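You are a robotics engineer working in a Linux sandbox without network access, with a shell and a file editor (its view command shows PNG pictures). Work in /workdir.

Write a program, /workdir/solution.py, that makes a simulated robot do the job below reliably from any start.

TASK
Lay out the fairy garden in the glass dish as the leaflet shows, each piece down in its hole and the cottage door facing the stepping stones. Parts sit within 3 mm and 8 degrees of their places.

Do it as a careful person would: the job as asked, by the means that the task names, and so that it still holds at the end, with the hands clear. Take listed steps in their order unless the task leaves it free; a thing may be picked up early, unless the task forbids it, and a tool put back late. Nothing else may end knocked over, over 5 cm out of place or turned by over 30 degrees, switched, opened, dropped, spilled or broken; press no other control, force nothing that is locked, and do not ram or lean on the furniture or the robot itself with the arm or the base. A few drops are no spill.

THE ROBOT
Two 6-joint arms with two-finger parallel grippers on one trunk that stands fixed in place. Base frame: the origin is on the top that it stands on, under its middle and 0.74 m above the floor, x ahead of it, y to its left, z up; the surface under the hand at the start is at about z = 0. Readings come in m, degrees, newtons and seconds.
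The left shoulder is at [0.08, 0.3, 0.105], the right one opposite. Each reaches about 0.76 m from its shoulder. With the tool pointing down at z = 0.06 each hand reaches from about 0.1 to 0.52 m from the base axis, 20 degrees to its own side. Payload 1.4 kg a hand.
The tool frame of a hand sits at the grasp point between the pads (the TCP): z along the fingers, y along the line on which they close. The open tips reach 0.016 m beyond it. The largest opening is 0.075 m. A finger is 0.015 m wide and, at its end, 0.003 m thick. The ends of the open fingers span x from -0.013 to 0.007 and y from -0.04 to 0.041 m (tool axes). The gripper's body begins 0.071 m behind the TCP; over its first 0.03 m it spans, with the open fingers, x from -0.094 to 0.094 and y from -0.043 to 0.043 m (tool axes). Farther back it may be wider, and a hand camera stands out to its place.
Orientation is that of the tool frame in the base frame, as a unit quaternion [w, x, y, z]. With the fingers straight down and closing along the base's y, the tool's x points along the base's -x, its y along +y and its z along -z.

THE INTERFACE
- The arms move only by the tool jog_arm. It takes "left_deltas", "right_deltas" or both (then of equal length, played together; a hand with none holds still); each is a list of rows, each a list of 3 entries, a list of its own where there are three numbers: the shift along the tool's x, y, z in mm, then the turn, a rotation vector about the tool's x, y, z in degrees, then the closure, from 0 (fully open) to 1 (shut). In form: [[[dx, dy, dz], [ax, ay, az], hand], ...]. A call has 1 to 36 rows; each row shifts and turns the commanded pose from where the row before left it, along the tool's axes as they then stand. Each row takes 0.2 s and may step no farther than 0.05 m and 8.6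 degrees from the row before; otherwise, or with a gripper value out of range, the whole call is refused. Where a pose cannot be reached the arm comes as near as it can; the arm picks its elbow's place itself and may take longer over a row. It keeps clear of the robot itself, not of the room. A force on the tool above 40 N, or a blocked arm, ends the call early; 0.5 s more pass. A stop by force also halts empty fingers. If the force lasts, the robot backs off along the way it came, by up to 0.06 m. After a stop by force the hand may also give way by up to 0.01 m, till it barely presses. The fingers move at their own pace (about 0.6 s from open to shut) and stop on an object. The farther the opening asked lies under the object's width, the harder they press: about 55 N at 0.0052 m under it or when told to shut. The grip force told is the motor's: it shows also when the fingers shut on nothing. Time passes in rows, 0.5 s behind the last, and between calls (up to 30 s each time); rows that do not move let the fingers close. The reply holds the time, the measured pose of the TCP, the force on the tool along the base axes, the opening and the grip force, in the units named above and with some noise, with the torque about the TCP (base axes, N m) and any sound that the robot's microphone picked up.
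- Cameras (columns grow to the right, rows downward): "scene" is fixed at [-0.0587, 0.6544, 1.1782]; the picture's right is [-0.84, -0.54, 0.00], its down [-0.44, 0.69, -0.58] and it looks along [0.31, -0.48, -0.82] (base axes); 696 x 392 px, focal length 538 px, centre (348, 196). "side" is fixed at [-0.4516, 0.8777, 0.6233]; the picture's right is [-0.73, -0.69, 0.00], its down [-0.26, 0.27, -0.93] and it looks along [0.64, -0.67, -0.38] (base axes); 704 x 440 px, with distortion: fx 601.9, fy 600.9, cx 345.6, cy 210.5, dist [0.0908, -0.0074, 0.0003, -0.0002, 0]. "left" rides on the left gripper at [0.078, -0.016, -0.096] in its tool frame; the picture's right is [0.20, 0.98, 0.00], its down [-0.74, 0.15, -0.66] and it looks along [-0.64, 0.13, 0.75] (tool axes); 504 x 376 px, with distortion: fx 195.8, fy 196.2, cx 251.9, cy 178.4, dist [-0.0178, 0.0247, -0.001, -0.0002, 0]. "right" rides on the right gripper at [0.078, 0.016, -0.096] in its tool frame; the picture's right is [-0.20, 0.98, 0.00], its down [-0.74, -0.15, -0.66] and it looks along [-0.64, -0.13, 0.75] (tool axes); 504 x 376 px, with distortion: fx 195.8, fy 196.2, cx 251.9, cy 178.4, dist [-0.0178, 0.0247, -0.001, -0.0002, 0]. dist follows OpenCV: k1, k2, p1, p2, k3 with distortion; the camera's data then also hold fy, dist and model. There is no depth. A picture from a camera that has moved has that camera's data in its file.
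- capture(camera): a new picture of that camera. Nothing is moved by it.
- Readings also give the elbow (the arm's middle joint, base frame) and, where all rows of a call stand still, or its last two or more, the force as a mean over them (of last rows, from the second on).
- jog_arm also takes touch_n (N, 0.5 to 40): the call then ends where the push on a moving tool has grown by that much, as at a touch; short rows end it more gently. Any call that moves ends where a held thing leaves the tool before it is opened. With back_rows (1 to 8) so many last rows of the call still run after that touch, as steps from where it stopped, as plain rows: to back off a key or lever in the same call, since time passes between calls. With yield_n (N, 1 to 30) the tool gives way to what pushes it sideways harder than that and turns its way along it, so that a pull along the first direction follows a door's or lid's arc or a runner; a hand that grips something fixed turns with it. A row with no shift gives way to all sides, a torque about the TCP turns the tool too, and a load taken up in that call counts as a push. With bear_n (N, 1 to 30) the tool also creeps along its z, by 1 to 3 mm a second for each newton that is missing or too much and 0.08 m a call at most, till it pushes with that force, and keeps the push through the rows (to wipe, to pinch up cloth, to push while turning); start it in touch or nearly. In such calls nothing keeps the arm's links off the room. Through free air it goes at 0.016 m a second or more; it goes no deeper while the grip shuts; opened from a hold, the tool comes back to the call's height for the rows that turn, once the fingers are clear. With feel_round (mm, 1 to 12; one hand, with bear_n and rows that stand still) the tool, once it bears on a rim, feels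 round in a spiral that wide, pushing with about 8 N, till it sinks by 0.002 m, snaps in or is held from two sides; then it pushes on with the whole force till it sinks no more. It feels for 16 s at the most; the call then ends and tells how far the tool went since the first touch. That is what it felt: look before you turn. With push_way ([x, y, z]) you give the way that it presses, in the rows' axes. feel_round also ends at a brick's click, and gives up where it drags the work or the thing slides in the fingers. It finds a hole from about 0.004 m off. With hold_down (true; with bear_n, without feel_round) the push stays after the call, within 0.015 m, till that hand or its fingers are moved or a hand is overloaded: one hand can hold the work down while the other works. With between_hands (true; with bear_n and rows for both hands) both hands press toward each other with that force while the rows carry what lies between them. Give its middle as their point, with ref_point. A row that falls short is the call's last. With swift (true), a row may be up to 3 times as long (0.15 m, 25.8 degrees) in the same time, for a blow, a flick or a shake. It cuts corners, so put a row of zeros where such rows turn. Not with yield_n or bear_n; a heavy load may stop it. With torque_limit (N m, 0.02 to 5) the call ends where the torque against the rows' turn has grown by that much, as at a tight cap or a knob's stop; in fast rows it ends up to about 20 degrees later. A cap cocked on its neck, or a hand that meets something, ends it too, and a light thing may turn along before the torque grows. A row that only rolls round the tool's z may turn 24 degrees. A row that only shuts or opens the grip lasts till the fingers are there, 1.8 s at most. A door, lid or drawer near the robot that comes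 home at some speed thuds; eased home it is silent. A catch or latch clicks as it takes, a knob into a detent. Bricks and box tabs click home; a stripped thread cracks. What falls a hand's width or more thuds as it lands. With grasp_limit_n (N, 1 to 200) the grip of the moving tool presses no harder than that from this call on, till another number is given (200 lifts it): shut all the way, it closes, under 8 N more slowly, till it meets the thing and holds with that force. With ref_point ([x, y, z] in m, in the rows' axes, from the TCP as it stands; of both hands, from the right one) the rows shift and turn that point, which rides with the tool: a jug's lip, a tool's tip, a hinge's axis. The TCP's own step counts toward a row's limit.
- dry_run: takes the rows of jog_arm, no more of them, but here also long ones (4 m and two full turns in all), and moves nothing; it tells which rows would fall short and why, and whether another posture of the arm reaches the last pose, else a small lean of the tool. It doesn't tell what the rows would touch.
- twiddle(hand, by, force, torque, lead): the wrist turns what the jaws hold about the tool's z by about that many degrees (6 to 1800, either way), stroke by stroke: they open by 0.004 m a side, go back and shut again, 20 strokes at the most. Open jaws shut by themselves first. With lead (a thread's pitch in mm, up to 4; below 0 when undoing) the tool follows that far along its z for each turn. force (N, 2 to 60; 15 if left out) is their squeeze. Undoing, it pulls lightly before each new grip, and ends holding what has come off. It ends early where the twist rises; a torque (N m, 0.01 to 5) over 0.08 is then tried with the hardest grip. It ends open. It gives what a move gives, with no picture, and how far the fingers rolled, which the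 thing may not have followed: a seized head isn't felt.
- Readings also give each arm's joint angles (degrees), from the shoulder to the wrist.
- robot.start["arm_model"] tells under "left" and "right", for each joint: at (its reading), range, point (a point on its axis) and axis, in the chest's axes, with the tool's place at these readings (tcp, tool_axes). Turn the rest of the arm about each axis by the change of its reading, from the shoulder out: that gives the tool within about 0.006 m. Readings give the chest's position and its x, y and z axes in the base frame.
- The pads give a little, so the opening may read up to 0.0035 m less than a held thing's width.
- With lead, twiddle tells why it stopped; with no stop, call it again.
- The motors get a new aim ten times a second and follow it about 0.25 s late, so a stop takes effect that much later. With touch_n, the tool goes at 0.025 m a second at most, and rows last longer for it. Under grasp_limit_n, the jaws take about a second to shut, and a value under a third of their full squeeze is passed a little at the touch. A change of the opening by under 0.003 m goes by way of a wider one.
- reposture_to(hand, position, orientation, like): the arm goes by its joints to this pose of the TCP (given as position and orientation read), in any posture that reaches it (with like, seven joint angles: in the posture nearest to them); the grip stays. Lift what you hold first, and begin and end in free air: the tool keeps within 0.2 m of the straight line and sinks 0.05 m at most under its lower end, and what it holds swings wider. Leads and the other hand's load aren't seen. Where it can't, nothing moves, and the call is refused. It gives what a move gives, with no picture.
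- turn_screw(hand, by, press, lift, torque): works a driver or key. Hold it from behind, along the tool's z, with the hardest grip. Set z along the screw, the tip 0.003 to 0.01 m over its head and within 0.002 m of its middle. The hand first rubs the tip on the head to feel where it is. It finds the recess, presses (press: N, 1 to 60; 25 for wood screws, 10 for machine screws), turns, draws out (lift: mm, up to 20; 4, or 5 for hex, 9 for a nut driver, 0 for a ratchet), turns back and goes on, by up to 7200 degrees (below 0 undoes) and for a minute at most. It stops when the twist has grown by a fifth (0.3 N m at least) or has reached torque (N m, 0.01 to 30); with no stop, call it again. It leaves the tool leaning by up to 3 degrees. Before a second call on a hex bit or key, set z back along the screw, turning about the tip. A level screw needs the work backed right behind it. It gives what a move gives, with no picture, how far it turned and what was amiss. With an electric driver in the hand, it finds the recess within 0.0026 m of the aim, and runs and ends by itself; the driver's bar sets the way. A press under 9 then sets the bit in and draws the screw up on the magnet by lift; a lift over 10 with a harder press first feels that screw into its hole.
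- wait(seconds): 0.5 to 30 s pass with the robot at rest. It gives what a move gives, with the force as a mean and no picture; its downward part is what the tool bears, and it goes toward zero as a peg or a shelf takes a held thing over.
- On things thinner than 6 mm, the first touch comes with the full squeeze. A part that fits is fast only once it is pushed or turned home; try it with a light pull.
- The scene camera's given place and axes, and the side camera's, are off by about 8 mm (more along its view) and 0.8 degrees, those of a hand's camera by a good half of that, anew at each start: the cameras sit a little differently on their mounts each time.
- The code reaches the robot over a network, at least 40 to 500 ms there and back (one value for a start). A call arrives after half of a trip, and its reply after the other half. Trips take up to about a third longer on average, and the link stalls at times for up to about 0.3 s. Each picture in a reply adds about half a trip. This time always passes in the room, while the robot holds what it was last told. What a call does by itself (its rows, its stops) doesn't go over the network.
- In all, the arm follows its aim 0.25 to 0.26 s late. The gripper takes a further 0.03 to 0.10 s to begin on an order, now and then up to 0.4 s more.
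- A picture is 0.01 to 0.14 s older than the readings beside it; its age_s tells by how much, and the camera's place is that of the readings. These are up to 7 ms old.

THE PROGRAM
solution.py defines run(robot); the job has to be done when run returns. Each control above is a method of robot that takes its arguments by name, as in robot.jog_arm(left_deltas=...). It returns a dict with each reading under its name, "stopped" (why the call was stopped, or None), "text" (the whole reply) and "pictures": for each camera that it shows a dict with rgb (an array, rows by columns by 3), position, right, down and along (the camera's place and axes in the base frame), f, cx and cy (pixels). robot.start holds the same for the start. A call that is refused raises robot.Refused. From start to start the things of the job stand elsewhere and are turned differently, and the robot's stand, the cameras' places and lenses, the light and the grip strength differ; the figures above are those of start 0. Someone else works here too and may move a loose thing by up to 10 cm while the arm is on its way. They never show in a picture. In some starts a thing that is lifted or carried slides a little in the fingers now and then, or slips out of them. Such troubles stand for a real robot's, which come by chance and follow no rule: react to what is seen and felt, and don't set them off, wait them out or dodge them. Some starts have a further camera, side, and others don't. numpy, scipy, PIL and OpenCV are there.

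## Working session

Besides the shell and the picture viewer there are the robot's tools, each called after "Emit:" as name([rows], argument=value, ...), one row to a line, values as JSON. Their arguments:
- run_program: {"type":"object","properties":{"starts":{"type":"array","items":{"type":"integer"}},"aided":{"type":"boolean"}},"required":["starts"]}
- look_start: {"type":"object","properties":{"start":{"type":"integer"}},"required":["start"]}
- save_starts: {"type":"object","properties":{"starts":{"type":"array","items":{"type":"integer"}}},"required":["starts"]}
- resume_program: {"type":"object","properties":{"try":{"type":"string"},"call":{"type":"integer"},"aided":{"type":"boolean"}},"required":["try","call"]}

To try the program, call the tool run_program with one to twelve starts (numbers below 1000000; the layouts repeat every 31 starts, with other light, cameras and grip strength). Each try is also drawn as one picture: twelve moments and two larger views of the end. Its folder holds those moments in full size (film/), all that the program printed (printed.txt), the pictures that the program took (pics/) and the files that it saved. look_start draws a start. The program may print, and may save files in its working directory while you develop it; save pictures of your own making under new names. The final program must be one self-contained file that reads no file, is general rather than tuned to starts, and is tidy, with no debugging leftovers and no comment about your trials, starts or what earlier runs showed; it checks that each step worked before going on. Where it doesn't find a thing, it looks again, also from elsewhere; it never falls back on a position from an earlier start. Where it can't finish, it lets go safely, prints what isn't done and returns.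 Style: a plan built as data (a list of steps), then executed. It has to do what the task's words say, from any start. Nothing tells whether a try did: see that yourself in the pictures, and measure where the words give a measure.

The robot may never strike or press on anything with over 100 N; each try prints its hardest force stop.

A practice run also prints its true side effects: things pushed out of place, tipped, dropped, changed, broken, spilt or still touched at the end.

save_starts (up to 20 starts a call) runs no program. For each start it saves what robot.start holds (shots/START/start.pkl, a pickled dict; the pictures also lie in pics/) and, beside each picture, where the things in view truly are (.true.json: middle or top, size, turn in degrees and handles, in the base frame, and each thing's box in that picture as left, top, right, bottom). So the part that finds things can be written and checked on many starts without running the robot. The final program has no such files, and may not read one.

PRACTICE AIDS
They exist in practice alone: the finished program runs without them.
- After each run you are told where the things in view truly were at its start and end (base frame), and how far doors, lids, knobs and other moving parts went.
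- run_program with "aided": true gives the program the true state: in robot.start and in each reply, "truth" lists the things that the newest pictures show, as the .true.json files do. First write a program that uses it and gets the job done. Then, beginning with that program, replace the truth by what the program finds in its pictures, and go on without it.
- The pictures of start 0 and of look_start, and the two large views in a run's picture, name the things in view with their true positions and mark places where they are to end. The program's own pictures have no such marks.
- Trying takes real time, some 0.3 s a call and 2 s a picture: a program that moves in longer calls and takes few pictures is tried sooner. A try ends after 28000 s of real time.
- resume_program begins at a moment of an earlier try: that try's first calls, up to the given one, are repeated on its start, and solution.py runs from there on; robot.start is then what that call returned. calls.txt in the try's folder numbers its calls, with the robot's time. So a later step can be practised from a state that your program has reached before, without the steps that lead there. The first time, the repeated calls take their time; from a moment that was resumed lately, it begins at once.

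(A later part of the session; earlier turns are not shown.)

```bash
cd /workdir; cat src/p5_world.py src/p6_hand.py
```

```text
# ----------------------------------------------------------------------------- the world

CELL = 4 * MM
TABLE = np.stack(np.meshgrid(np.arange(-0.08, 0.72, CELL), np.arange(-0.8, 1.02, CELL), [0], indexing="ij"), -1)[:, :, 0]
IN_REACH = (TABLE[..., X] > -0.03) & (length(abs(TABLE[..., :2]) - SHOULDER["left"][:2]) < 0.72)
FOUND = 0.25
Verdict = namedtuple("Verdict", "score evidence pose")


class Thing(Frame):
    """A thing on the table. It is `known` while its place is, and `seat` names its hole once it is in."""

    def __init__(self, belief, name):
        super().__init__(belief, None, np.eye(4), np.zeros(6))
        self.name, self.kind, self.shape = name, KINDS[name], KINDS[name].shape
        self.known, self.seat = False, None

    @property
    def centre(self):
        return apply(self.pose, self.shape.centre[None])[0]

    @property
    def tilt(self):
        return np.arccos(np.clip(self.pose[Z, Z], -1, 1))

    def gap(self, points):
        """About how far each point lies outside the thing."""
        local = apply(inverse(self.pose), points)
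        return np.min([(local @ solid.planes[:, :3].T + solid.planes[:, 3]).max(1) for solid in self.shape.solids], 0)

    def slack(self, pose):
        """How far a resting pose that was guessed from a mosaic may be off."""
        across = 4 + 40 * self.shape.radius
        if pose[Z, Z] < 0.99:
            return spread(8, 10, across, 1)
        return spread(0.05, 7 if self.kind.yaws else 0, across, 0.1)

    def put(self, pose, deviations, parent=None):
        self.parent, self.local, self.prior, self.known = parent, pose, deviations, True
        self.loosen(deviations, keep=0)


class World:
    """All that the robot knows of the table, and how it learns more from pictures."""

    def __init__(self, names):
        self.belief = Belief()
        self.dish, self.holder = Thing(self.belief, "dish"), Thing(self.belief, "holder")
        self.leaflets = [Thing(self.belief, "leaflet") for _ in range(2)]
        self.pieces = [Thing(self.belief, name) for name in sorted(names, key=list(KINDS).index)]
        self.things = [self.dish, self.holder, *self.leaflets, *self.pieces]
        self.clutter = np.zeros(TABLE.shape[:2], bool)

    def others(self, thing):
        return [other for other in self.things if other.known and other is not thing]

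    def blockers(self, picture, thing, pose):
        """The things that may hide a thing at that pose."""
        sight = apply(pose, thing.shape.centre[None])[0] - picture.eye
        near = []
        for other in self.others(thing):
            offset = other.centre - picture.eye
            aside = offset - sight * np.clip(offset @ sight / (sight @ sight), 0, 1)
            if length(aside) < other.shape.radius + thing.shape.radius:
                near.append((other.shape, other.pose))
        return near

    def support(self, points, thing):
        """Height of the surface on which a piece would stand at these points."""
        height = np.zeros(points.shape[:-1])
        for base in (self.holder, self.dish):
            if base.known and thing in self.pieces:
                size = base.shape.corners.max(0)
                height[(abs(apply(inverse(base.pose), points))[..., :2] < size[:2]).all(-1)] = size[Z]
        return height

    def observe(self, picture, thing, least=FOUND):
        """Look for a thing where it is believed to be, and learn from it if it shows."""
        picture.refresh()
        jacobian, doubt = self.belief.relation(thing, picture.camera)
        fit = picture.match(thing.shape, thing.pose, doubt, self.blockers(picture, thing, thing.pose))
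        if fit is None or fit.shown < 0.2:
            return None
        if fit.score >= least:
            self.belief.correct(jacobian, *tempered(fit, picture, thing.shape))
        return fit.score

    def views(self, pictures, thing, pose):
        """The pictures that should show a thing at that pose, the best first."""
        points = apply(pose, thing.shape.spots.point[::3])
        rated = []
        for picture in pictures:
            size = picture.scale(origin(pose))
            if size * thing.shape.radius > 5 and size > 280 and picture.sees(points).any():
                share = picture.sees(points, self.blockers(picture, thing, pose)).mean()
                rated += [(size * share ** 2, picture)] * int(share > 0.35)
        return [picture for _, picture in sorted(rated, key=lambda pair: -pair[0])]

    @staticmethod
    def mosaic(pictures, paint, heights):
        """A map of the table: how much of a paint the pictures show at these heights."""
        points = (TABLE + np.multiply.outer(heights, UP)).astype(np.float32)
        total, weights = 0.0, 0.02
        for picture in pictures:
            pixels = picture.project(points)
            weight = picture.sample(picture.clear, pixels) * np.minimum(picture.scale(points) / 600, 1) ** 3
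            total = total + weight * picture.sample(picture.paint(paint), pixels) / 100
            weights = weights + weight
        return (total / weights).astype(np.float32)

    def guesses(self, pictures, thing, rest):
        """Where a mosaic suggests the thing, resting that way: a list of poses for each spot."""
        paint, height, size = thing.kind.mark
        rest = raised(rest, -apply(rest, thing.shape.corners)[:, Z].min())
        mark = apply(rest, UP[None] * height * MM)[0]
        floor = self.support(TABLE, thing)
        mosaic = self.mosaic(pictures, paint, floor + mark[Z])
        for other in self.others(thing):
            if other.name == "leaflet" or other.kind.mark[0] == paint:
                cv2.fillConvexPoly(mosaic, cv2.convexHull(cell_of(apply(other.pose, other.shape.corners))[:, ::-1].copy()), 0)
        if np.isscalar(size):
            inner, outer = (cv2.GaussianBlur(mosaic, (0, 0), k * size * MM / CELL) for k in (0.55, 1.3))
            merit, facing = inner - outer, 0 * mosaic
            yaws = np.arange(0, 360, 20) if rest[Z, Z] < 0.99 else np.arange(0, 360 / len(thing.kind.yaws), 18) if thing.kind.yaws else [0]
        else:
            angles = np.arange(-90, 90, 5) if len(size) == 2 else np.arange(-20, 21, 4)
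            merits = np.array([cv2.filter2D(mosaic, -1, stencil(size, angle), borderType=cv2.BORDER_CONSTANT) for angle in angles])
            merit, facing, yaws = merits.max(0), angles[merits.argmax(0)], [0, 180][:len(size)]
        peaks = np.argwhere((merit == cv2.dilate(merit, np.ones((7, 7)))) & (merit > max(0.03, 0.3 * merit[IN_REACH].max())) & IN_REACH)
        peaks = sorted(map(tuple, peaks), key=lambda peak: -merit[peak])[:10 if paint == "light" else 4]
        return [shift(TABLE[peak] + floor[peak] * UP) @ turn(Z, (facing[peak] + np.array(yaws)) * DEG)
                @ shift(mark * (-1, -1, 0)) @ rest for peak in peaks]

    def weigh(self, pictures, thing, poses):
        """The best of the poses at one spot, and how well the pictures agree on it."""
        views = self.views(pictures, thing, poses[0])[:4]
        if not views:
            return Verdict(0.0, 0.0, poses[0])
        blockers = [self.blockers(view, thing, poses[0]) for view in views]
        doubts = [self.belief.relation(view.camera, self.dish if self.dish.known else None, origin(poses[0]))[1] for view in views]
        slack = np.diag(thing.slack(poses[0]) ** 2)

        def promise(pose):
            return sum(max([merit for merit, _ in view.scan(thing.shape, pose, doubt + slack, hiding)], default=0)
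                       for view, doubt, hiding in list(zip(views, doubts, blockers))[:2])

        results = []
        for pose in sorted(poses, key=promise)[-3:] if len(poses) > 3 else poses:
            scores, left = [], slack
            for view, doubt, hiding in zip(views, doubts, blockers):
                fit = view.match(thing.shape, pose, doubt + left, hiding)
                scores.append(fit[:2] if fit else (0.0, 0.0))
                if fit and fit.score > FOUND:
                    information, pull = tempered(fit, view, thing.shape)
                    gain = left @ np.linalg.inv(np.eye(6) + information @ (doubt + left))
                    pose, left = nudged(pose, gain @ pull), left - gain @ information @ left
            results.append(Verdict(*np.mean(sorted(scores)[-3:], 0) * (1 - 0.3 / len(views) ** 2), pose))
        return max(results, key=lambda verdict: verdict.evidence)

    def find(self, pictures, thing, fallen=False):
        """Search the pictures for a thing, wherever it may be."""
        thing.known = False
        for picture in pictures:
            picture.refresh()
        rests = [turn(X, x * DEG) @ turn(Y, y * DEG) for x, y in ((0, 0), *(thing.kind.tips if fallen else ()))]
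        found = [self.weigh(pictures, thing, poses) for rest in rests for poses in self.guesses(pictures, thing, rest)]
        found = [verdict for verdict in found if verdict.score >= FOUND
                 and not self.taken(thing, verdict.pose) and self.steady(thing, verdict.pose)]
        log("find", thing.name, [(round(float(s), 2), round(float(e), 2), *(origin(p) * 1000).round().astype(int).tolist(), int(np.arccos(min(p[2, 2], 1)) / DEG)) for s, e, p in sorted(found, key=lambda r: -r[0])[:4]])  # DEV
        if not found:
            return False

        # The spot is the likeliest one near where the thing was; a thing mostly stands upright.
        def centre(verdict):
            return apply(verdict.pose, thing.shape.centre[None])[0]

        last = thing.centre if thing.prior.any() else self.dish.centre
        best = max(found, key=lambda verdict: verdict.score - 0.2 * length(centre(verdict) - last))
        there = [verdict for verdict in found if length(centre(verdict) - centre(best)) < 0.03]
        pose = max(there, key=lambda verdict: verdict.evidence * (1.15 if verdict.pose[Z, Z] > 0.999 else 1)).pose
        thing.put(pose, thing.slack(pose))
        self.study(pictures, thing)
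        return True

    def taken(self, thing, pose):
        """Whether another piece already stands there."""
        centre = apply(pose, thing.shape.centre[None])[0]
        return thing in self.pieces and any(length(other.centre - centre) < 0.5 * (other.shape.radius + thing.shape.radius)
                                            for other in self.others(thing) if other in self.pieces)

    def steady(self, thing, pose):
        """Whether a thing could rest like that, by itself or leaning on another."""
        corners = apply(pose, thing.shape.corners)
        feet = corners[corners[:, Z] < corners[:, Z].min() + 5 * MM, :2].astype(np.float32)
        centre = apply(pose, thing.shape.centre[None])[0, :2]
        return (cv2.pointPolygonTest(cv2.convexHull(feet / MM), tuple(centre / MM), True) > -1.5
                or any(other.gap(corners).min() < 5 * MM for other in self.others(thing)))

    def study(self, pictures, thing):
        return [self.observe(picture, thing) for picture in self.views(pictures, thing, thing.pose)[:10]]

    def find_fence(self, pictures, fence):
        """Look for a fence in the holder's slots."""
        for slot in HOLDER_SLOTS if self.holder.known else ():
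            if not self.taken(fence, self.holder.pose @ slot):
                fence.put(slot, spread(2, 1.5, 0.8, 0.2), self.holder)
                if max(filter(None, self.study(pictures, fence)), default=0) >= FOUND:
                    return True
        fence.known = False
        return False

    def take_stock(self, pictures):
        """Find everything that is not known."""
        for fallen in (False, True):
            for thing in self.things:
                if thing.known or fallen and not thing.kind.tips:
                    continue
                if not (thing.name == "fence" and self.find_fence(pictures, thing)):
                    self.find(pictures, thing, fallen or "toadstool" in thing.name)

    def map_clutter(self, pictures):
        """Note the wooden things that are no part of this job."""
        wood = self.mosaic(pictures, "wood", np.full(TABLE.shape[:2], 22 * MM))
        for thing in self.others(None):
            outline = cv2.convexHull(cell_of(apply(thing.pose, thing.shape.corners))[:, ::-1].copy())
            cv2.fillConvexPoly(wood, outline, 0)
            cv2.polylines(wood, [outline], True, 0, 5)
        solid = cv2.morphologyEx((cv2.GaussianBlur(wood, (0, 0), 2) > 0.35).astype(np.uint8), cv2.MORPH_CLOSE, np.ones((9, 9)))
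        self.clutter = cv2.morphologyEx(solid, cv2.MORPH_OPEN, np.ones((7, 7))) > 0


def cell_of(points, cell=CELL):
    return ((points[..., :2] - TABLE[0, 0, :2]) / cell).round().astype(np.int32)


@lru_cache(maxsize=None)
def stencil(size, angle):
    """A filter for a rectangle with these half sides, or for the foot of a sheet that wide."""
    reach = np.arange(-60, 61) * CELL
    x, y, _ = apply(turn(Z, -angle * DEG), grid(reach, reach, [0])).T.reshape(3, len(reach), -1) / MM
    if len(size) == 2:
        outside = np.maximum(abs(x) - size[0], abs(y) - size[1])
    else:
        outside = np.where(x < 60, np.maximum(-x, abs(y) - size[0]), np.inf)
    inner, border = outside < 0, (outside > 0) & (outside < 30)
    return (inner / inner.sum() - border / border.sum()).astype(np.float32)


def tempered(fit, picture, shape):
    """A fit's information, less what blur and the model's own faults take from it."""
    centre = apply(fit.pose, shape.centre[None])[0]
    sight, scale = centre - picture.eye, picture.scale(centre)
    rough = 1 + (shape.radius / 0.16) ** 6
    size = shape.radius * scale / rough
    noise = block_diag(np.eye(3) * (0.4 / size) ** 2,
                       np.eye(3) * (0.2 * rough / scale) ** 2 + np.outer(sight, sight) * (0.25 / size) ** 2)
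    shrink = np.linalg.inv(np.eye(6) + fit.information @ noise)
    return shrink @ fit.information, shrink @ fit.pull
# ----------------------------------------------------------------------------- obstacles

class Terrain:
    """The height of whatever stands on the table, widened by a series of margins."""

    CELL = 2 * MM
    MARGINS = (1, 2, 4, 7, 10, 14)  # in cells
    CLUTTER_HEIGHT = 0.128
    WALL = 0.68

    def __init__(self, world, without=None):
        heights = np.kron(world.clutter * np.float32(self.CLUTTER_HEIGHT), np.ones((2, 2), np.float32))
        x, y = np.indices(heights.shape) * self.CELL + TABLE[0, 0, :2, None, None]
        heights[np.hypot(x - 0.06, abs(y) - 0.3) < 0.045] = 0.1
        heights[np.hypot(x, y) < 0.05] = 0.09
        heights[(np.hypot(x + 0.02, y) < 0.04) | (x > self.WALL)] = 1
        for thing in world.others(without):
            for solid in thing.shape.solids:
                self.stamp(heights, solid, thing.pose, x, y)
        kernels = [cv2.getStructuringElement(form, (3, 3)) for form in (cv2.MORPH_RECT, cv2.MORPH_CROSS)]
        maps = []
        for margin in range(1, self.MARGINS[-1] + 1):
            heights = cv2.dilate(heights, kernels[margin % 2])
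            maps += [heights] * (margin in self.MARGINS)
        self.maps = np.stack(maps, -1)

    def stamp(self, heights, solid, pose, x, y):
        cells = cell_of(apply(pose, solid.corners), self.CELL)
        area = tuple(slice(max(low, 0), max(high + 1, 0)) for low, high in zip(cells.min(0), cells.max(0)))
        a, b, c, d = (solid.planes @ inverse(pose)).T
        c = np.where(abs(c) < 1e-6, 1e-6, c)
        limits = (0.5 * MM - a * x[area][..., None] - b * y[area][..., None] - d) / c
        top, bottom = limits[..., c > 0].min(-1), limits[..., c < 0].max(-1)
        heights[area] = np.where(top > bottom, np.maximum(heights[area], top), heights[area])

    def room(self, points, bulk):
        """How many margins a cloud of points clears; bulky points (1, 2) need wider ones."""
        cells = np.clip(cell_of(points, self.CELL), 0, np.array(self.maps.shape[:2]) - 1)
        headroom = np.array([0.5, 4, 9])[bulk] * MM
        free = self.maps[cells[..., 0], cells[..., 1]] < (points[..., Z] - headroom)[..., None]
        return (free.sum(-1) - bulk).min(-1)


@lru_cache
def gripper_cloud(side, opening):
    """Points on the outside of a gripper and its camera, and the bulk of each."""
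    levels = np.r_[16:-12:-4, -14:-67:-10]
    front, back, inner, outer = (np.interp(-levels, -FINGER[:, 0], column) for column in FINGER.T[1:])
    fingers = np.vstack([np.c_[x, sign * (y + opening / 2), levels] for sign in (1, -1)
                         for x in (front + 1, (front + back) / 2, back) for y in (inner, outer)])
    half = max(50, opening / 2 + 26)
    body = grid(np.linspace(-94, 6, 5), np.linspace(-half, half, 6), [-68, -110])
    wrist = np.vstack([ring(radius, z, x=-44, count=10) for radius, z in ((38, -135), (52, -166), (52, -200))])
    camera = grid([35, 62, 94], np.array([0, 32]) * (-1 if side == "left" else 1), [-82, -112])
    points = np.vstack([fingers, body, wrist, camera])
    return points * MM, np.digitize(-points[:, Z], (12, 60))


# ---------------------------------------------------------------------------------- hands

class Setback(Exception):
    """A part of a step did not work; the step may be tried again."""


CAMERA_MOUNT = np.array([[0.20220, -0.73864, -0.64306, 0.0781], [0.97934, 0.15251, 0.13277, -0.016],
                         [0.0, -0.65662, 0.75422, -0.0967], [0, 0, 0, 1]])
WIDE_OPEN = 75 * MM


def camera_pose(data):
    pose = shift(data["position"])
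    pose[:3, :3] = Rotation.from_matrix(np.array([data["right"], data["down"], data["along"]]).T).as_matrix()
    return pose


class Hand:
    """One arm. It tracks the pose it was last told (`aim`) and closes the loop on its readings."""

    ROW_SHIFT, ROW_TURN, ROWS = 40 * MM, 8 * DEG, 36
    STICKING = np.array([0.3, 0.3, 0.3, 0.3, 0.3, 0.4]) * DEG

    def __init__(self, robot, world, side):
        self.robot, self.world, self.side = robot, world, side
        self.mirror = 1 if side == "left" else -1
        self.mount = np.diag([1, self.mirror, 1, 1]) @ CAMERA_MOUNT @ np.diag([self.mirror, 1, 1, 1])
        self.tool = Tool(world.belief, side)
        self.camera = Frame(world.belief, self.tool, self.mount, spread(0.3, 0.3, 3.7, 4.3))
        self.load = None
        self.read(robot.start)
        self.aim, self.opening = self.joints, self.width

    @property
    def pose(self):
        self.tool.assume(self.joints)
        return self.tool.pose

    def read(self, reply):
        pose = shift(np.array(reply[self.side + "_position"]) - SHOULDER[self.side])
        pose[:3, :3] = Rotation.from_quat(np.roll(reply[self.side + "_orientation"], -1)).as_matrix()
        self.joints = joint_angles(pose)
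        self.width = reply[self.side + "_gripper_width"]
        self.force = np.array(reply[self.side + "_contact_force"])
        self.tool.assume(self.joints)

    def look(self):
        data = self.robot.capture(camera=self.side)["pictures"][self.side]
        self.joints = joint_angles(shift(-SHOULDER[self.side]) @ camera_pose(data) @ inverse(self.mount))
        return Picture(data, self.camera, self.joints, fingers_shape(round(self.width / MM)))

    def see_fingers(self, picture):
        """Learn from the fingers' outline how the camera sits on the hand."""
        picture.refresh()
        jacobian, doubt = self.world.belief.relation(self.tool, self.camera)
        fit = picture.match(picture.fingers, self.tool.pose, doubt)
        if fit and fit.score > 0.45:
            self.world.belief.correct(jacobian, *tempered(fit, picture, picture.fingers))

    # --- commands

    def rows(self, waypoints):
        """Rows that take the joints through the waypoints, and the joints after each row."""
        path = [self.aim]
        for goal in waypoints:
            for count in itertools.count(1):
                joints = np.linspace(path[-1], goal, count + 1)
                poses = link_poses(joints)[-1]
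                steps = change(poses[:-1], poses[1:])
                if length(steps[:, 3:]).max() < self.ROW_SHIFT and length(steps[:, :3]).max() < self.ROW_TURN:
                    break
            path += list(joints[1:])
        poses = link_poses(np.array(path))[-1]
        steps = change(np.eye(4), inverse(poses[:-1]) @ poses[1:])
        closure = float(np.clip(1 - self.opening / WIDE_OPEN, 0, 1))
        return [[(step[3:] / MM).tolist(), (step[:3] / DEG).tolist(), closure] for step in steps], path[1:]

    def drive(self, *waypoints, **options):
        if not np.isfinite(waypoints).all():
            raise Setback("a pose is out of reach")
        rows, path = self.rows(np.clip(waypoints, JOINT_LOW + 0.3 * DEG, JOINT_HIGH - 0.3 * DEG))
        for first in range(0, len(rows), self.ROWS):
            batch = slice(first, first + self.ROWS)
            reply = self.robot.jog_arm(**{self.side + "_deltas": rows[batch]}, **options)
            self.read(reply)
            self.aim = path[batch][-1]
            if reply["stopped"] or abs(self.aim - self.joints).max() > 8 * DEG:
                log("STOPPED", reply["stopped"], (self.aim - self.joints) / DEG, reply["text"][:600])  # DEV
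                self.regain()
                raise Setback(f"the {self.side} arm was stopped: {reply['stopped'] or 'it fell short'}")

    def regain(self):
        """After a stop, make the pose that the arm has the pose that it is told."""
        pose = shift(SHOULDER[self.side]) @ link_poses(self.joints)[-1]
        self.aim = self.joints
        try:
            orientation = np.roll(Rotation.from_matrix(pose[:3, :3]).as_quat(), 1)
            self.read(self.robot.reposture_to(hand=self.side, position=origin(pose).tolist(),
                                              orientation=orientation.tolist()))
        except self.robot.Refused as refusal:
            print(f"The {self.side} arm stays as it stopped: {refusal}")

    def jaws(self, opening):
        if abs(min(opening, WIDE_OPEN) - self.opening) > 0.5 * MM:
            self.opening = min(opening, WIDE_OPEN)
            self.drive(self.aim)

    # --- long moves

    def room(self, joints, terrain, opening=None, laden=True):
        """How many of the terrain's margins the hand clears at these joints; 0 or less if it can't be there."""
        opening = self.width if opening is None else opening
        points, bulk = gripper_cloud(self.side, round(opening / MM))
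        if self.load and laden:
            corners = apply(self.load.local, self.load.shape.edges.point[::4])
            points, bulk = np.vstack([points, corners]), np.r_[bulk, np.ones(len(corners), int)]
        room = np.zeros(len(joints), int)
        possible = joint_room(joints) > 2 * DEG
        if possible.any():
            links = link_poses(joints[possible])
            own = apply(links[-1], points[::3])
            clear = np.ones(len(own), bool)
            shoulder, elbow = origin(links[1]), origin(links[2])
            for start, end, radius in ((shoulder * 0 - 0.1 * UP, shoulder, 0.058), (shoulder, elbow, 0.045)):
                axis, offset = (end - start)[:, None], own - start[:, None]
                part = np.clip((offset * axis).sum(-1) / (axis * axis).sum(-1), 0, 1)
                clear &= length(offset - part[..., None] * axis).min(1) > radius
            room[possible] = clear * terrain.room(apply(self.tool.pose_at(joints[possible]), points), bulk)
        return room

    def stance(self, swing, radius, height, tilt, roll=0, lean=0):
        """Joints for a pose given round the shoulder, in degrees and metres; outwards is positive."""
        pose = (turn(Z, self.mirror * swing * DEG) @ shift((radius, 0, height - SHOULDER[self.side][Z]))
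                @ turn(Y, -tilt * DEG) @ turn(X, lean * DEG) @ turn(Z, self.mirror * roll * DEG) @ turn(Y, np.pi))
        return joint_angles(pose)

    def aloft(self, joints, height, radius=None):
        """Joints above a pose, with the hand tipped outwards no more than that height needs."""
        pose = self.tool.pose_at(joints)
        out = (origin(pose) - SHOULDER[self.side]) * (1, 1, 0)
        move = max(height - pose[Z, 3], 0) * UP + (unit(out) * radius - out if radius else 0)
        tips = np.outer(np.arange(0, 70, 4) * DEG, np.cross(unit(out), UP))
        options = self.tool.joints_for(nudged(pose, np.c_[tips, np.tile(move, (len(tips), 1))]))
        options[:, 5] = np.clip(options[:, 5], JOINT_LOW[5] + 4 * DEG, JOINT_HIGH[5] - 4 * DEG)
        return options[np.argmax(joint_room(options) > 3 * DEG)]

    def travel(self, goal, terrain):
        """Go to these joints by the lowest way that keeps well clear of everything."""
        start, end = origin(self.pose), origin(self.tool.pose_at(goal))
        ways = [[goal]] if min(start[Z], end[Z]) > 0.115 or length((end - start)[:2]) < 0.03 else []
        ways += [[self.aloft(self.joints, height, radius), self.aloft(goal, height, radius), goal]
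                 for radius in (None, 0.3) for height in (0.13, 0.155, 0.18, 0.21, 0.25)]
        rated = []
        for way in ways:
            if np.isfinite(way).all():
                joints = np.vstack([np.linspace(a, b, 2 + int(abs(b - a).max() / (2 * DEG)))
                                    for a, b in itertools.pairwise([self.joints, *way])])
                places = origin(link_poses(joints)[-1])
                away = np.minimum(length(places - places[0]), length(places - places[-1]))
                sagging = self.tool.joints_for(raised(self.tool.pose_at(joints), -np.minimum(0.3 * away, 14 * MM)))
                sagging = np.clip(sagging, JOINT_LOW + 2.1 * DEG, JOINT_HIGH - 2.1 * DEG)
                lack = np.minimum(1 + away / 0.03, 4).astype(int) - self.room(sagging, terrain)
                rated.append((lack[away > 5 * MM].max(initial=0), len(rated), way))
                if rated[-1][0] <= 0 and self.can_follow(way):
                    return self.drive(*np.repeat(way, 2, 0)[:-1])
        for lack, _, way in sorted(rated):
            if 0 < lack < 4 and self.can_follow(way):
                log("tight way", lack, _)  # DEV
                return self.drive(*np.repeat(way, 2, 0)[:-1])
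        raise Setback(f"the {self.side} hand finds no free way")

    def can_follow(self, way):
        rows = self.rows(way)[0]
        if len(rows) > self.ROWS:
            poses = link_poses(np.vstack([np.linspace(a, b, 11) for a, b in itertools.pairwise([self.aim, *way])]))[-1]
            steps = change(np.eye(4), inverse(poses[:-1]) @ poses[1:])
            rows = [[(step[3:] / MM).tolist(), (step[:3] / DEG).tolist(), rows[0][2]] for step in steps]
        reply = self.robot.dry_run(**{self.side + "_deltas": rows})
        if f"{self.side} hand would fall short" in reply: log("DRY", reply["text"][:500])  # DEV
        return f"{self.side} hand would fall short" not in reply

    # --- short moves

    def glide(self, goal):
        """Move straight to a pose, by as much as the readings say is missing."""
        start = self.pose
        step = change(start, goal)
        parts = np.linspace(0, 1, 2 + int(length(step[3:]) / (12 * MM)))[1:]
        joints = self.tool.joints_for(nudged(start, np.outer(parts, step)))
        self.drive(*(joints + np.clip(self.aim - self.joints, -2.5 * DEG, 2.5 * DEG)))

    def inch(self, move, point, yaw=0.0, gain=0.8):
        """Shift a point of the hand a little: up and down with the arm, sideways with the wrist.

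        The joints stick until their aim is some way ahead, so the wrist is aimed past its goal.
        """
        aim = self.aim + self.tool.joints_for(raised(self.pose, move[Z])) - self.joints
        twists = (adjoint(shift(-point)) @ self.tool.linkage.twists())[:, 3:6]
        if yaw:
            angles = np.linalg.solve(twists[2:5], np.r_[yaw, move[:2]])
        else:
            angles = np.linalg.solve(twists[3:5, :2], move[:2])
        for k, angle in enumerate(angles, 3):
            if abs(angle) > 0.07 * DEG:
                ahead = max(np.sign(angle) * (self.aim[k] - self.joints[k]), self.STICKING[k])
                aim[k] += self.joints[k] + np.sign(angle) * ahead - self.aim[k] + gain * angle
        self.drive(aim)

    def settle(self, goal, point, across, height, tries=10):
        """Bring a point of the hand to where it is at the goal pose, within these tolerances."""
        for _ in range(tries):
            here, there = apply(self.pose, point[None])[0], apply(goal, point[None])[0]
            miss = there - here
            if length(miss[:2]) < across and abs(miss[Z]) < height:
                break
            if length(miss[:2]) > 4 * MM or length(change(self.pose, goal)[:3]) > 2.5 * DEG:
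                self.glide(raised(goal, max(-0.25 * miss[Z], 0)))
            else:
                self.inch(miss * (1, 1, 0.75 * (abs(miss[Z]) > 0.6 * height)), here)
        log("  settle", _, miss / MM, change(self.pose, goal)[:3] / DEG)  # DEV

    def relax(self):
        """Stop pushing, without moving."""
        self.drive(self.joints + np.clip(self.aim - self.joints, -self.STICKING, self.STICKING))
```

```bash
cd /workdir; cat src/p7_routes.py src/p8_gardener.py src/p9_plan.py; cat dev/devtail.py dev/build.py dev/rec.py dev/core.py
```

```text
# -------------------------------------------------------------------------------- routes

PAD = np.array([-1, 0, 10]) * MM  # the point of the tool that pinches
TIPS = np.array([(6, 0, 16), (-7.5, 0, 16)]) * MM
PITCHES = np.arange(-140, 141, 5) * DEG
Grasp = namedtuple("Grasp", "cost pose hold width")
Route = namedtuple("Route", "cost hand pose width goal")
# Where a piece is to go: its pose within `base` (None is the table), and how deep it sinks in there.
Goal = namedtuple("Goal", "name base local depth")


def goal_pose(goal):
    return goal.base.pose @ goal.local if goal.base else goal.local


def alike(kind, pose):
    """All poses in which a piece looks the same as in this one."""
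    if kind.yaws:
        return pose @ turn(Z, np.array(kind.yaws) * DEG)
    return pose @ turn(Z, np.arctan2(pose[Z, Y], pose[Z, X]) + np.arange(0, 360, 12) * DEG)


def open_for(width):
    return min(width + 17 * MM, WIDE_OPEN)


def pose_costs(hand, poses, terrain, opening, rise):
    """How awkward each tool pose is, where the hand must also rise that far; infinite if it can't be."""
    flat = poses.reshape(-1, 4, 4)
    costs = np.full(len(flat), np.inf)
    keep = np.flatnonzero((flat[:, Z, Z] < -0.4) & (abs(flat[:, Z, Y]) < 0.3))
    joints, above = (hand.tool.joints_for(raised(flat[keep], height)) for height in (0, rise))
    slack = np.minimum(joint_room(joints), joint_room(above)) / DEG
    usable = (slack > 3) & (np.fmin(joints[:, 2], above[:, 2]) > 32 * DEG)
    keep, joints, slack = keep[usable], joints[usable], slack[usable]
    room = np.clip(hand.room(joints, terrain, opening, laden=False), 0, 4)
    costs[keep] = (np.array([np.inf, 5, 2, 0.6, 0])[room] + (np.arccos(-flat[keep, Z, Z].clip(-1, 1)) / (20 * DEG)) ** 2
                   + 0.15 * np.maximum(10 - slack, 0) + 0.1 * joints[:, 5] ** 2 + np.maximum(1.2 - joints[:, 2], 0))
    return costs.reshape(poses.shape[:-2])


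def grasps(hand, piece, terrain):
    """The best way for a hand to take a piece, for each way of holding it."""
    stands = alike(piece.kind, piece.pose)
    stands = stands[np.argsort(abs(stands[:, Z, Y]))[:2]] if piece.tilt > 12 * DEG and not piece.kind.yaws else stands
    floor = apply(piece.pose, piece.shape.corners)[:, Z].min()
    for height, angle, width in piece.kind.grips:
        for flip in (0, 180) if len(piece.kind.yaws) == 1 else (0,):
            holds = shift(height * MM * UP) @ turn(Z, (angle + flip) * DEG) @ turn(Y, np.pi + PITCHES) @ shift(-PAD)
            poses = stands[:, None] @ holds
            poses = raised(poses, np.maximum(floor + 1.2 * MM - apply(poses, TIPS)[..., Z].min(-1), 0))
            costs = pose_costs(hand, poses, terrain, open_for(width * MM), 30 * MM)
            for k, best in enumerate(costs.argmin(0)):
                if np.isfinite(costs[best, k]):
                    second_choice = 1.5 * (width > 10 * piece.kind.grips[0][2])
                    yield Grasp(costs[best, k] + second_choice, poses[best, k], inverse(stands[best]) @ poses[best, k], width * MM)


def releases(hand, kind, holds, width, goal, terrain):
    """For each hold, the tool poses that leave the piece at its goal, and their costs."""
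    place = goal_pose(goal)
    poses = alike(kind, place)[:, None] @ holds
    rim = place[Z, 3] + goal.depth
    short = np.maximum(rim + 2 * MM - apply(poses, TIPS)[..., Z].min(-1), 0)
    costs = pose_costs(hand, raised(poses, short), terrain, width + 10 * MM, goal.depth + 12 * MM)
    return poses, np.where(short < max(goal.depth - 2 * MM, 1.5 * MM), 1.5 * costs + 0.2 * short / MM, np.inf)


def direct_routes(hands, piece, goals, terrain):
    """The cheapest way to take a piece to each goal in one grasp."""
    best = [Route(np.inf, None, None, None, goal) for goal in goals]
    for hand in hands:
        for width, group in itertools.groupby(grasps(hand, piece, terrain), key=lambda grasp: grasp.width):
            group = Grasp(*map(np.array, zip(*group)))
            for k, goal in enumerate(goals):
                costs = group.cost + releases(hand, piece.kind, group.hold, width, goal, terrain)[1].min(0)
                if costs.min() < best[k].cost:
                    best[k] = Route(costs.min(), hand, group.pose[costs.argmin()], width, goal)
    return best


def stopovers(piece, terrain):
    """Free places on the table where a piece can be stood between two grasps."""
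    spots = grid(np.arange(0.12, 0.45, 0.02), np.arange(-0.45, 0.7, 0.02), [0])
    around = np.vstack([ring(piece.shape.radius * part, 3 * MM, count=10) for part in (0.4, 1)])
    spots = spots[terrain.room(spots[:, None] + around, np.zeros(len(around), int)) >= 4]
    chosen = []
    for wanted in ((0.22, 0, 0), (0.32, 0, 0), (0.14, 0, 0), (0.25, 0.1, 0), (0.25, -0.1, 0), (0.2, 0.16, 0),
                   (0.2, -0.16, 0), (0.32, 0.3, 0), (0.32, -0.3, 0), (0.22, 0.5, 0), piece.centre):
        if len(spots):
            chosen.append(spots[length(spots - wanted).argmin()])
            spots = spots[length(spots - chosen[-1]) > 0.04]
    yaws = np.arange(0, 360 / len(piece.kind.yaws), 45) if piece.kind.yaws else [0]
    return [Goal(None, None, shift(spot) @ turn(Z, yaw * DEG), 0.0) for spot in chosen for yaw in yaws]


Imagined = namedtuple("Imagined", "kind shape pose tilt")


def plan_route(hands, piece, goal, terrain, fixtures=()):
    """The first leg of the best way to a goal: straight there, or to a stopover for a new grasp."""
    regrasp = 7.0
    best, = direct_routes(hands, piece, [goal], terrain)
    if best.cost > regrasp + 1:
        stops = [*fixtures, *(stopovers(piece, terrain) if piece.name != "fence" else ())]
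        for first in sorted(direct_routes(hands, piece, stops, terrain), key=lambda route: route.cost):
            if first.cost + regrasp >= best.cost:
                break
            second, = direct_routes(hands, Imagined(piece.kind, piece.shape, goal_pose(first.goal), 0), [goal], terrain)
            rest = min(second.cost, 40 + 100 * length(origin(goal_pose(first.goal)) - (0.25, 0, 0)))
            best = min(best, first._replace(cost=first.cost + regrasp + rest), key=lambda route: route.cost)
    if not np.isfinite(best.cost):
        raise Setback(f"no hand can take the {piece.name} where it lies")
    return best
# --------------------------------------------------------------------------------- skills

# Stances (swing, radius, height, tilt, roll) high above everything, from which a hand sees its side.
SURVEY = ((0, 0.2, 0.165, 2, 0), (60, 0.2, 0.165, 2, 15), (75, 0.32, 0.21, 17, -15), (40, 0.3, 0.2, 12, 70),
          (30, 0.33, 0.21, 17, 10), (0, 0.33, 0.2, 15, -10), (-35, 0.33, 0.21, 17, 10), (-40, 0.3, 0.2, 12, -70),
          (-70, 0.3, 0.2, 12, -10), (-65, 0.2, 0.165, 2, 15))
PARKED = (25, 0.22, 0.24, 20, 0)


class Gardener:
    def __init__(self, robot, plan):
        self.robot = robot
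        self.world = World([step.piece for step in plan])
        self.hands = [Hand(robot, self.world, side) for side in SHOULDER]
        self.cameras = {name: Frame(self.world.belief, None, camera_pose(data), spread(0.5, 0.5, 7, 7))
                        for name, data in robot.start["pictures"].items() if name not in SHOULDER}

    def terrain(self, without=None):
        return Terrain(self.world, without)

    def overview(self):
        return [Picture(self.robot.capture(camera=name)["pictures"][name], camera) for name, camera in self.cameras.items()]

    def first_look(self):
        for hand in self.hands:
            hand.drive(hand.aloft(hand.joints, 0.17), hand.stance(*PARKED))
        pictures = self.overview()
        for hand in self.hands:
            for stance in SURVEY:
                hand.drive(*[hand.stance(*stance)] * 2)
                pictures.append(hand.look())
                hand.see_fingers(pictures[-1])
            hand.drive(hand.stance(*PARKED))
        self.world.take_stock(pictures)
        self.world.map_clutter(pictures)

    def clear_way(self, hand):
        for other in self.hands:
            parked = other.stance(*PARKED)
            if other is not hand and abs(other.aim - parked).max() > DEG:
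                other.travel(parked, self.terrain())

    @staticmethod
    def above(hand, pose, heights):
        """Joints straight above a pose, at the first of the heights that is within reach."""
        options = hand.tool.joints_for(raised(pose, np.array(heights)))
        return options[np.argmax(np.minimum(joint_room(options), 3 * DEG))]

    def sight(self, hand, piece, across):
        """Look at a loose piece, which may have been shifted by about that many millimetres."""
        tilt = 0 if piece.tilt < 2 * DEG else across
        piece.loosen(spread(tilt, across if piece.kind.yaws else tilt, across, 0))
        before = piece.pose  # DEV
        score = self.world.observe(hand.look(), piece)
        log("  sight", piece.name, score, change(before, piece.pose) / spread(1, 1, 1, 1), versus(piece))  # DEV
        return score is not None and score >= FOUND

    def fetch(self, piece, route):
        hand, hold = route.hand, inverse(piece.pose) @ route.pose
        self.clear_way(hand)
        hand.jaws(open_for(route.width))
        hand.travel(self.above(hand, route.pose, (0.065, 0.05, 0.04, 0.03)), self.terrain())
        if not self.sight(hand, piece, 3):
            raise Setback(f"the {piece.name} is not where it was")
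        hand.settle(raised(piece.pose @ hold, 26 * MM), PAD, 2 * MM, 4 * MM)
        if not self.sight(hand, piece, 1):
            raise Setback(f"the {piece.name} is not where it was")
        hand.settle(raised(piece.pose @ hold, 14 * MM), PAD, 1.5 * MM, 4 * MM)
        hand.settle(piece.pose @ hold, PAD, 0.8 * MM, 1 * MM, 14)
        hand.jaws(0)
        log("  width", hand.width / MM)  # DEV
        self.sight(hand, piece, 1.5)
        piece.attach(hand.tool)
        hand.load = piece
        log("  held", change(inverse(hold), piece.local) / spread(1, 1, 1, 1))  # DEV
        hand.glide(raised(hand.pose, 28 * MM))

    def watch(self, hand, piece, goal):
        """Look at a held piece and at what it is to go into."""
        picture = hand.look()
        before = piece.local  # DEV
        scores = [self.world.observe(picture, thing) for thing in (goal.base, piece) if thing]
        log("  watch", np.array(scores, float), change(before, piece.local) / spread(1, 1, 1, 1), versus(piece, goal.base))  # DEV

    def deliver(self, hand, piece, goal):
        terrain = self.terrain(piece)
        poses, costs = releases(hand, piece.kind, inverse(piece.local)[None], hand.width, goal, terrain)
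        goal = goal._replace(local=goal.local @ inverse(goal_pose(goal)) @ poses[costs.argmin(), 0] @ piece.local)

        def target(height):
            return raised(goal_pose(goal), goal.depth + height) @ inverse(piece.local)

        hand.travel(self.above(hand, target(0), (0.03, 0.022, 0.016, 0.012)), terrain)
        piece.loosen(np.array([1 * DEG, 2 * DEG, 1 * DEG * bool(piece.kind.yaws), 0.3 * MM, 0.3 * MM, 0.3 * MM]))
        self.watch(hand, piece, goal)
        hand.settle(target(6 * MM), origin(piece.local), 1.5 * MM, 2 * MM)
        self.watch(hand, piece, goal)
        pressed = 0.0
        for _ in range(50):
            miss = change(hand.pose @ piece.local, goal_pose(goal))
            height, off = -miss[5] - goal.depth, length(miss[3:5])
            yaw = miss[Z] * (bool(piece.kind.yaws) and abs(miss[Z]) > 0.5 * DEG)
            tips = apply(hand.pose, TIPS)[:, Z].min() - goal_pose(goal)[Z, 3] - goal.depth
            log("   ", miss / spread(1, 1, 1, 1), "h %.1f tips %.1f pressed %.1f" % (height / MM, tips / MM, pressed / MM), hand.force, (hand.aim - hand.joints) / DEG)  # DEV
            if pressed > 14 * MM or (height < -goal.depth + 2 * MM or tips < 1 * MM) and pressed > 4 * MM:
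                break
            if height < -1.5 * MM:
                move, yaw = np.array([0, 0, -2 * MM]), 0
            else:
                down = np.clip(0.5 * height, 1 * MM, 3 * MM) * (off < 0.6 * MM + 0.2 * max(height, 0))
                move = np.r_[miss[3:5], -down]
            level = hand.pose[Z, 3]
            hand.inch(move, origin(piece.pose), yaw, 0.8 if pressed < 2 * MM else 1.5)
            pressed = max(pressed + hand.pose[Z, 3] - level - move[Z], 0)
            if pressed > 3 * MM and _ % 3 == 0 and height > -1.5 * MM:
                self.watch(hand, piece, goal)
        hand.relax()
        hand.jaws(hand.width + 10 * MM)
        hand.load = None
        piece.put(goal.local, spread(1, 1.5 * bool(piece.kind.yaws), 0.8, 1.5), goal.base)
        piece.seat = goal.name
        self.world.dish.shape = dish_shape(frozenset(other.seat for other in self.world.pieces))
        hand.glide(hand.tool.pose_at(self.above(hand, hand.pose, (0.04, 0.03, 0.022, 0.016))))
        log("  placed", self.world.observe(hand.look(), piece), change(goal.local, piece.local) / spread(1, 1, 1, 1), versus(piece, goal.base))  # DEV

    def goal_of(self, step):
        if step.seat in HOLES:
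            x, y, depth = HOLES[step.seat][:3]
            return Goal(step.seat, self.world.dish, shift(np.array([x, y, SOIL - depth]) * MM), depth * MM)
        name, height, depth = MOUNTS[step.seat]
        base = next(piece for piece in self.world.pieces if piece.name == name)
        return Goal(step.seat, base, shift(height * MM * UP), depth * MM)

    def do(self, step):
        goal = self.goal_of(step)
        piece = next(piece for piece in self.world.pieces if piece.name == step.piece and not piece.seat)
        for _ in range(3):
            route = plan_route(self.hands, piece, goal, self.terrain(piece))
            log("ROUTE", step, route.hand.side, "cost %.1f tilt %.0f" % (route.cost, np.arccos(-route.pose[2, 2] * .99999) / DEG), route.goal.name, route.hand.tool.joints_for(route.pose) / DEG)  # DEV
            self.fetch(piece, route)
            self.deliver(route.hand, piece, route.goal)
            if piece.seat:
                return
# ----------------------------------------------------------------------------------- plan

Step = namedtuple("Step", "piece seat")
PLAN = [
    Step("pond", "pond"),
    Step("stone", "door stone"),
    Step("stone", "gate stone"),
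    Step("cottage", "cottage"),
    Step("roof", "cottage top"),
    Step("chimney", "roof peg"),
    Step("yellow toadstool", "right toadstool"),
    Step("red toadstool", "left toadstool"),
    Step("red toadstool", "front toadstool"),
    Step("fern", "left fern"),
    Step("fern", "right fern"),
    Step("moss", "moss"),
    Step("fence", "left fence"),
    Step("fence", "right fence"),
]


def run(robot):
    gardener = Gardener(robot, PLAN)
    gardener.first_look()
    for step in PLAN:
        try:
            gardener.do(step)
        except Setback as setback:
            print(setback)
import sys,time,traceback;sys.path.insert(0,'/workdir/dev')
np.set_printoptions(precision=1,suppress=True,linewidth=200,floatmode='fixed')
cv2.setNumThreads(1)
_R=[None]
_TN={'pond':'toy pond','stone':'stepping stone','cottage':'toy cottage','roof':'cottage roof','chimney':'chimney pot','fern':'button fern','moss':'moss plug','fence':'picket fence','dish':'planting dish','holder':'ornament holder'}
def log(*a): print(getattr(_R[0],'n',''),*[f'{x:.2f}' if isinstance(x,float) else x for x in a])
def versus(th,base=None):
    tr=getattr(_R[0],'__dict__',{}).get('truth') or []
    def true(t):
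        c=[u for u in tr if u['name']==_TN.get(t.name,t.name)]
        return min(c,key=lambda u:length(t.centre-u['centre'])) if c else None
    u=true(th);b=true(base) if base else None
    if not u: return ''
    e=th.centre-u['centre']-((base.centre-b['centre'])*(1,1,0) if b else 0)
    return f"| err {e/MM} tilt {th.tilt/DEG:.0f}/{u['tilt']} foot {u['foot_top_z'][0]}"
_run=run
def run(robot):
    from rec import Rec
    so=sys.stdout;sys.stdout=open('out.txt','w',buffering=1);_R[0]=Rec(robot);t=time.time()
    import shutil;shutil.copy('/workdir/tmp/built.py','used.py')
    try: _run(_R[0])
    except Exception: traceback.print_exc(file=sys.stdout);print('CRASH',file=so)
    print('real',round(time.time()-t),'cpu',round(time.process_time()));sys.stdout=so
import glob,sys
s='\n\n'.join(open(f).read() for f in sorted(glob.glob('/workdir/src/p*.py')))
dev=s+'\n\n'+open('/workdir/dev/devtail.py').read()
open('/workdir/tmp/built.py','w').write(dev)
if 'only' not in sys.argv: open('/workdir/solution.py','w').write(''.join(l for l in s.splitlines(True) if '# DEV' not in l) if 'final' in sys.argv else dev)
import pickle,sys,time
class Rec:
    def __init__(s,robot):
        s._r=robot;s.start=robot.start;s.Refused=robot.Refused;s._f=open('tape.pkl','wb');s.n=0
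        pickle.dump(('start',{},dict(robot.start)),s._f)
    def __getattr__(s,name):
        def call(**kw):
            s.n+=1
            try: r=getattr(s._r,name)(**kw)
            except s.Refused as e:
                pickle.dump((name,kw,'refused '+str(e)),s._f);s._f.flush();raise
            pickle.dump((name,kw,dict(r)),s._f);s._f.flush();s.last=r
            if r.get('truth'): s.truth=r['truth']
            return r
        return call
def tape(run):
    import glob
    d=run if run.startswith('/') else sorted(glob.glob(f'/workdir/runs/*{run}'))[-1]
    with open(d+'/tape.pkl','rb') as f:
        while True:
            try: yield pickle.load(f)
            except Exception: return
class End(BaseException): pass
class Replay:
    class Refused(Exception): pass
    def __init__(s,run,stop=None): s._t=tape(run);s.start=next(s._t)[2];s.n=0;s.stop=stop;s.truth=s.start.get('truth')
    def __getattr__(s,name):
        def call(**kw):
            s.n+=1
            if s.stop and s.n>s.stop: raise End('stop')
            try: n,k,r=next(s._t)
            except StopIteration: raise End('tape over')
            if n!=name: raise End(f'diverged at {s.n}: {name} vs {n}')
            if isinstance(r,str): raise s.Refused(r)
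            if r.get('truth'): s.truth=r['truth']
            s.last=r
            return r
        return call
import sys,pickle,time;sys.path.insert(0,'/workdir/dev')
log=print
import glob
for f in [g.split('/')[-1][:-3] for g in sorted(glob.glob('/workdir/src/p*.py'))]: exec(compile(open(f'/workdir/src/{f}.py').read(),f'/workdir/src/{f}.py','exec'))
from mont import mont
np.set_printoptions(precision=2,suppress=True,linewidth=170)
def camT(p):
    u,_,v=np.linalg.svd(np.array([p['right'],p['down'],p['along']]).T);T=shift(p['position']);T[:3,:3]=u@v;return T
def mount(h):
    R=np.array([[0.2022,-0.73864,-0.64306],[0.97934,0.15254,0.13272],[0,-0.65661,0.75423]]);T=shift([.0781,-.016,-.0967]);u,_,v=np.linalg.svd(R);T[:3,:3]=u@v
    return T if h=='left' else np.diag([1,-1,1,1.])@T@np.diag([-1,1,1,1.])
def overlay(pic,items,h=45,k=4,centre=None,text=''):
    c=pic.project(apply(items[0][1],items[0][0].centre[None]) if centre is None else centre[None])[0].round()
    im=cv2.resize(cv2.getRectSubPix(pic.rgb,(2*h+1,2*h+1),tuple(c))[...,::-1],None,fx=k,fy=k,interpolation=cv2.INTER_CUBIC)
    for it in items:
        for u in pic.outline(it[0],it[1],it[2] if len(it)>2 else [])[0].pixel:
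            v=((u-c+h+.5)*k).astype(int)
            if (v>=0).all() and (v<len(im)).all(): im[v[1],v[0]]=(255,255,0);im[v[1]-1,v[0]]=(255,0,255)
    if pic.joints is not None: im=im[::-1,::-1].copy()
    cv2.putText(im,text,(3,12),0,.42,(0,255,255),1);return im
```

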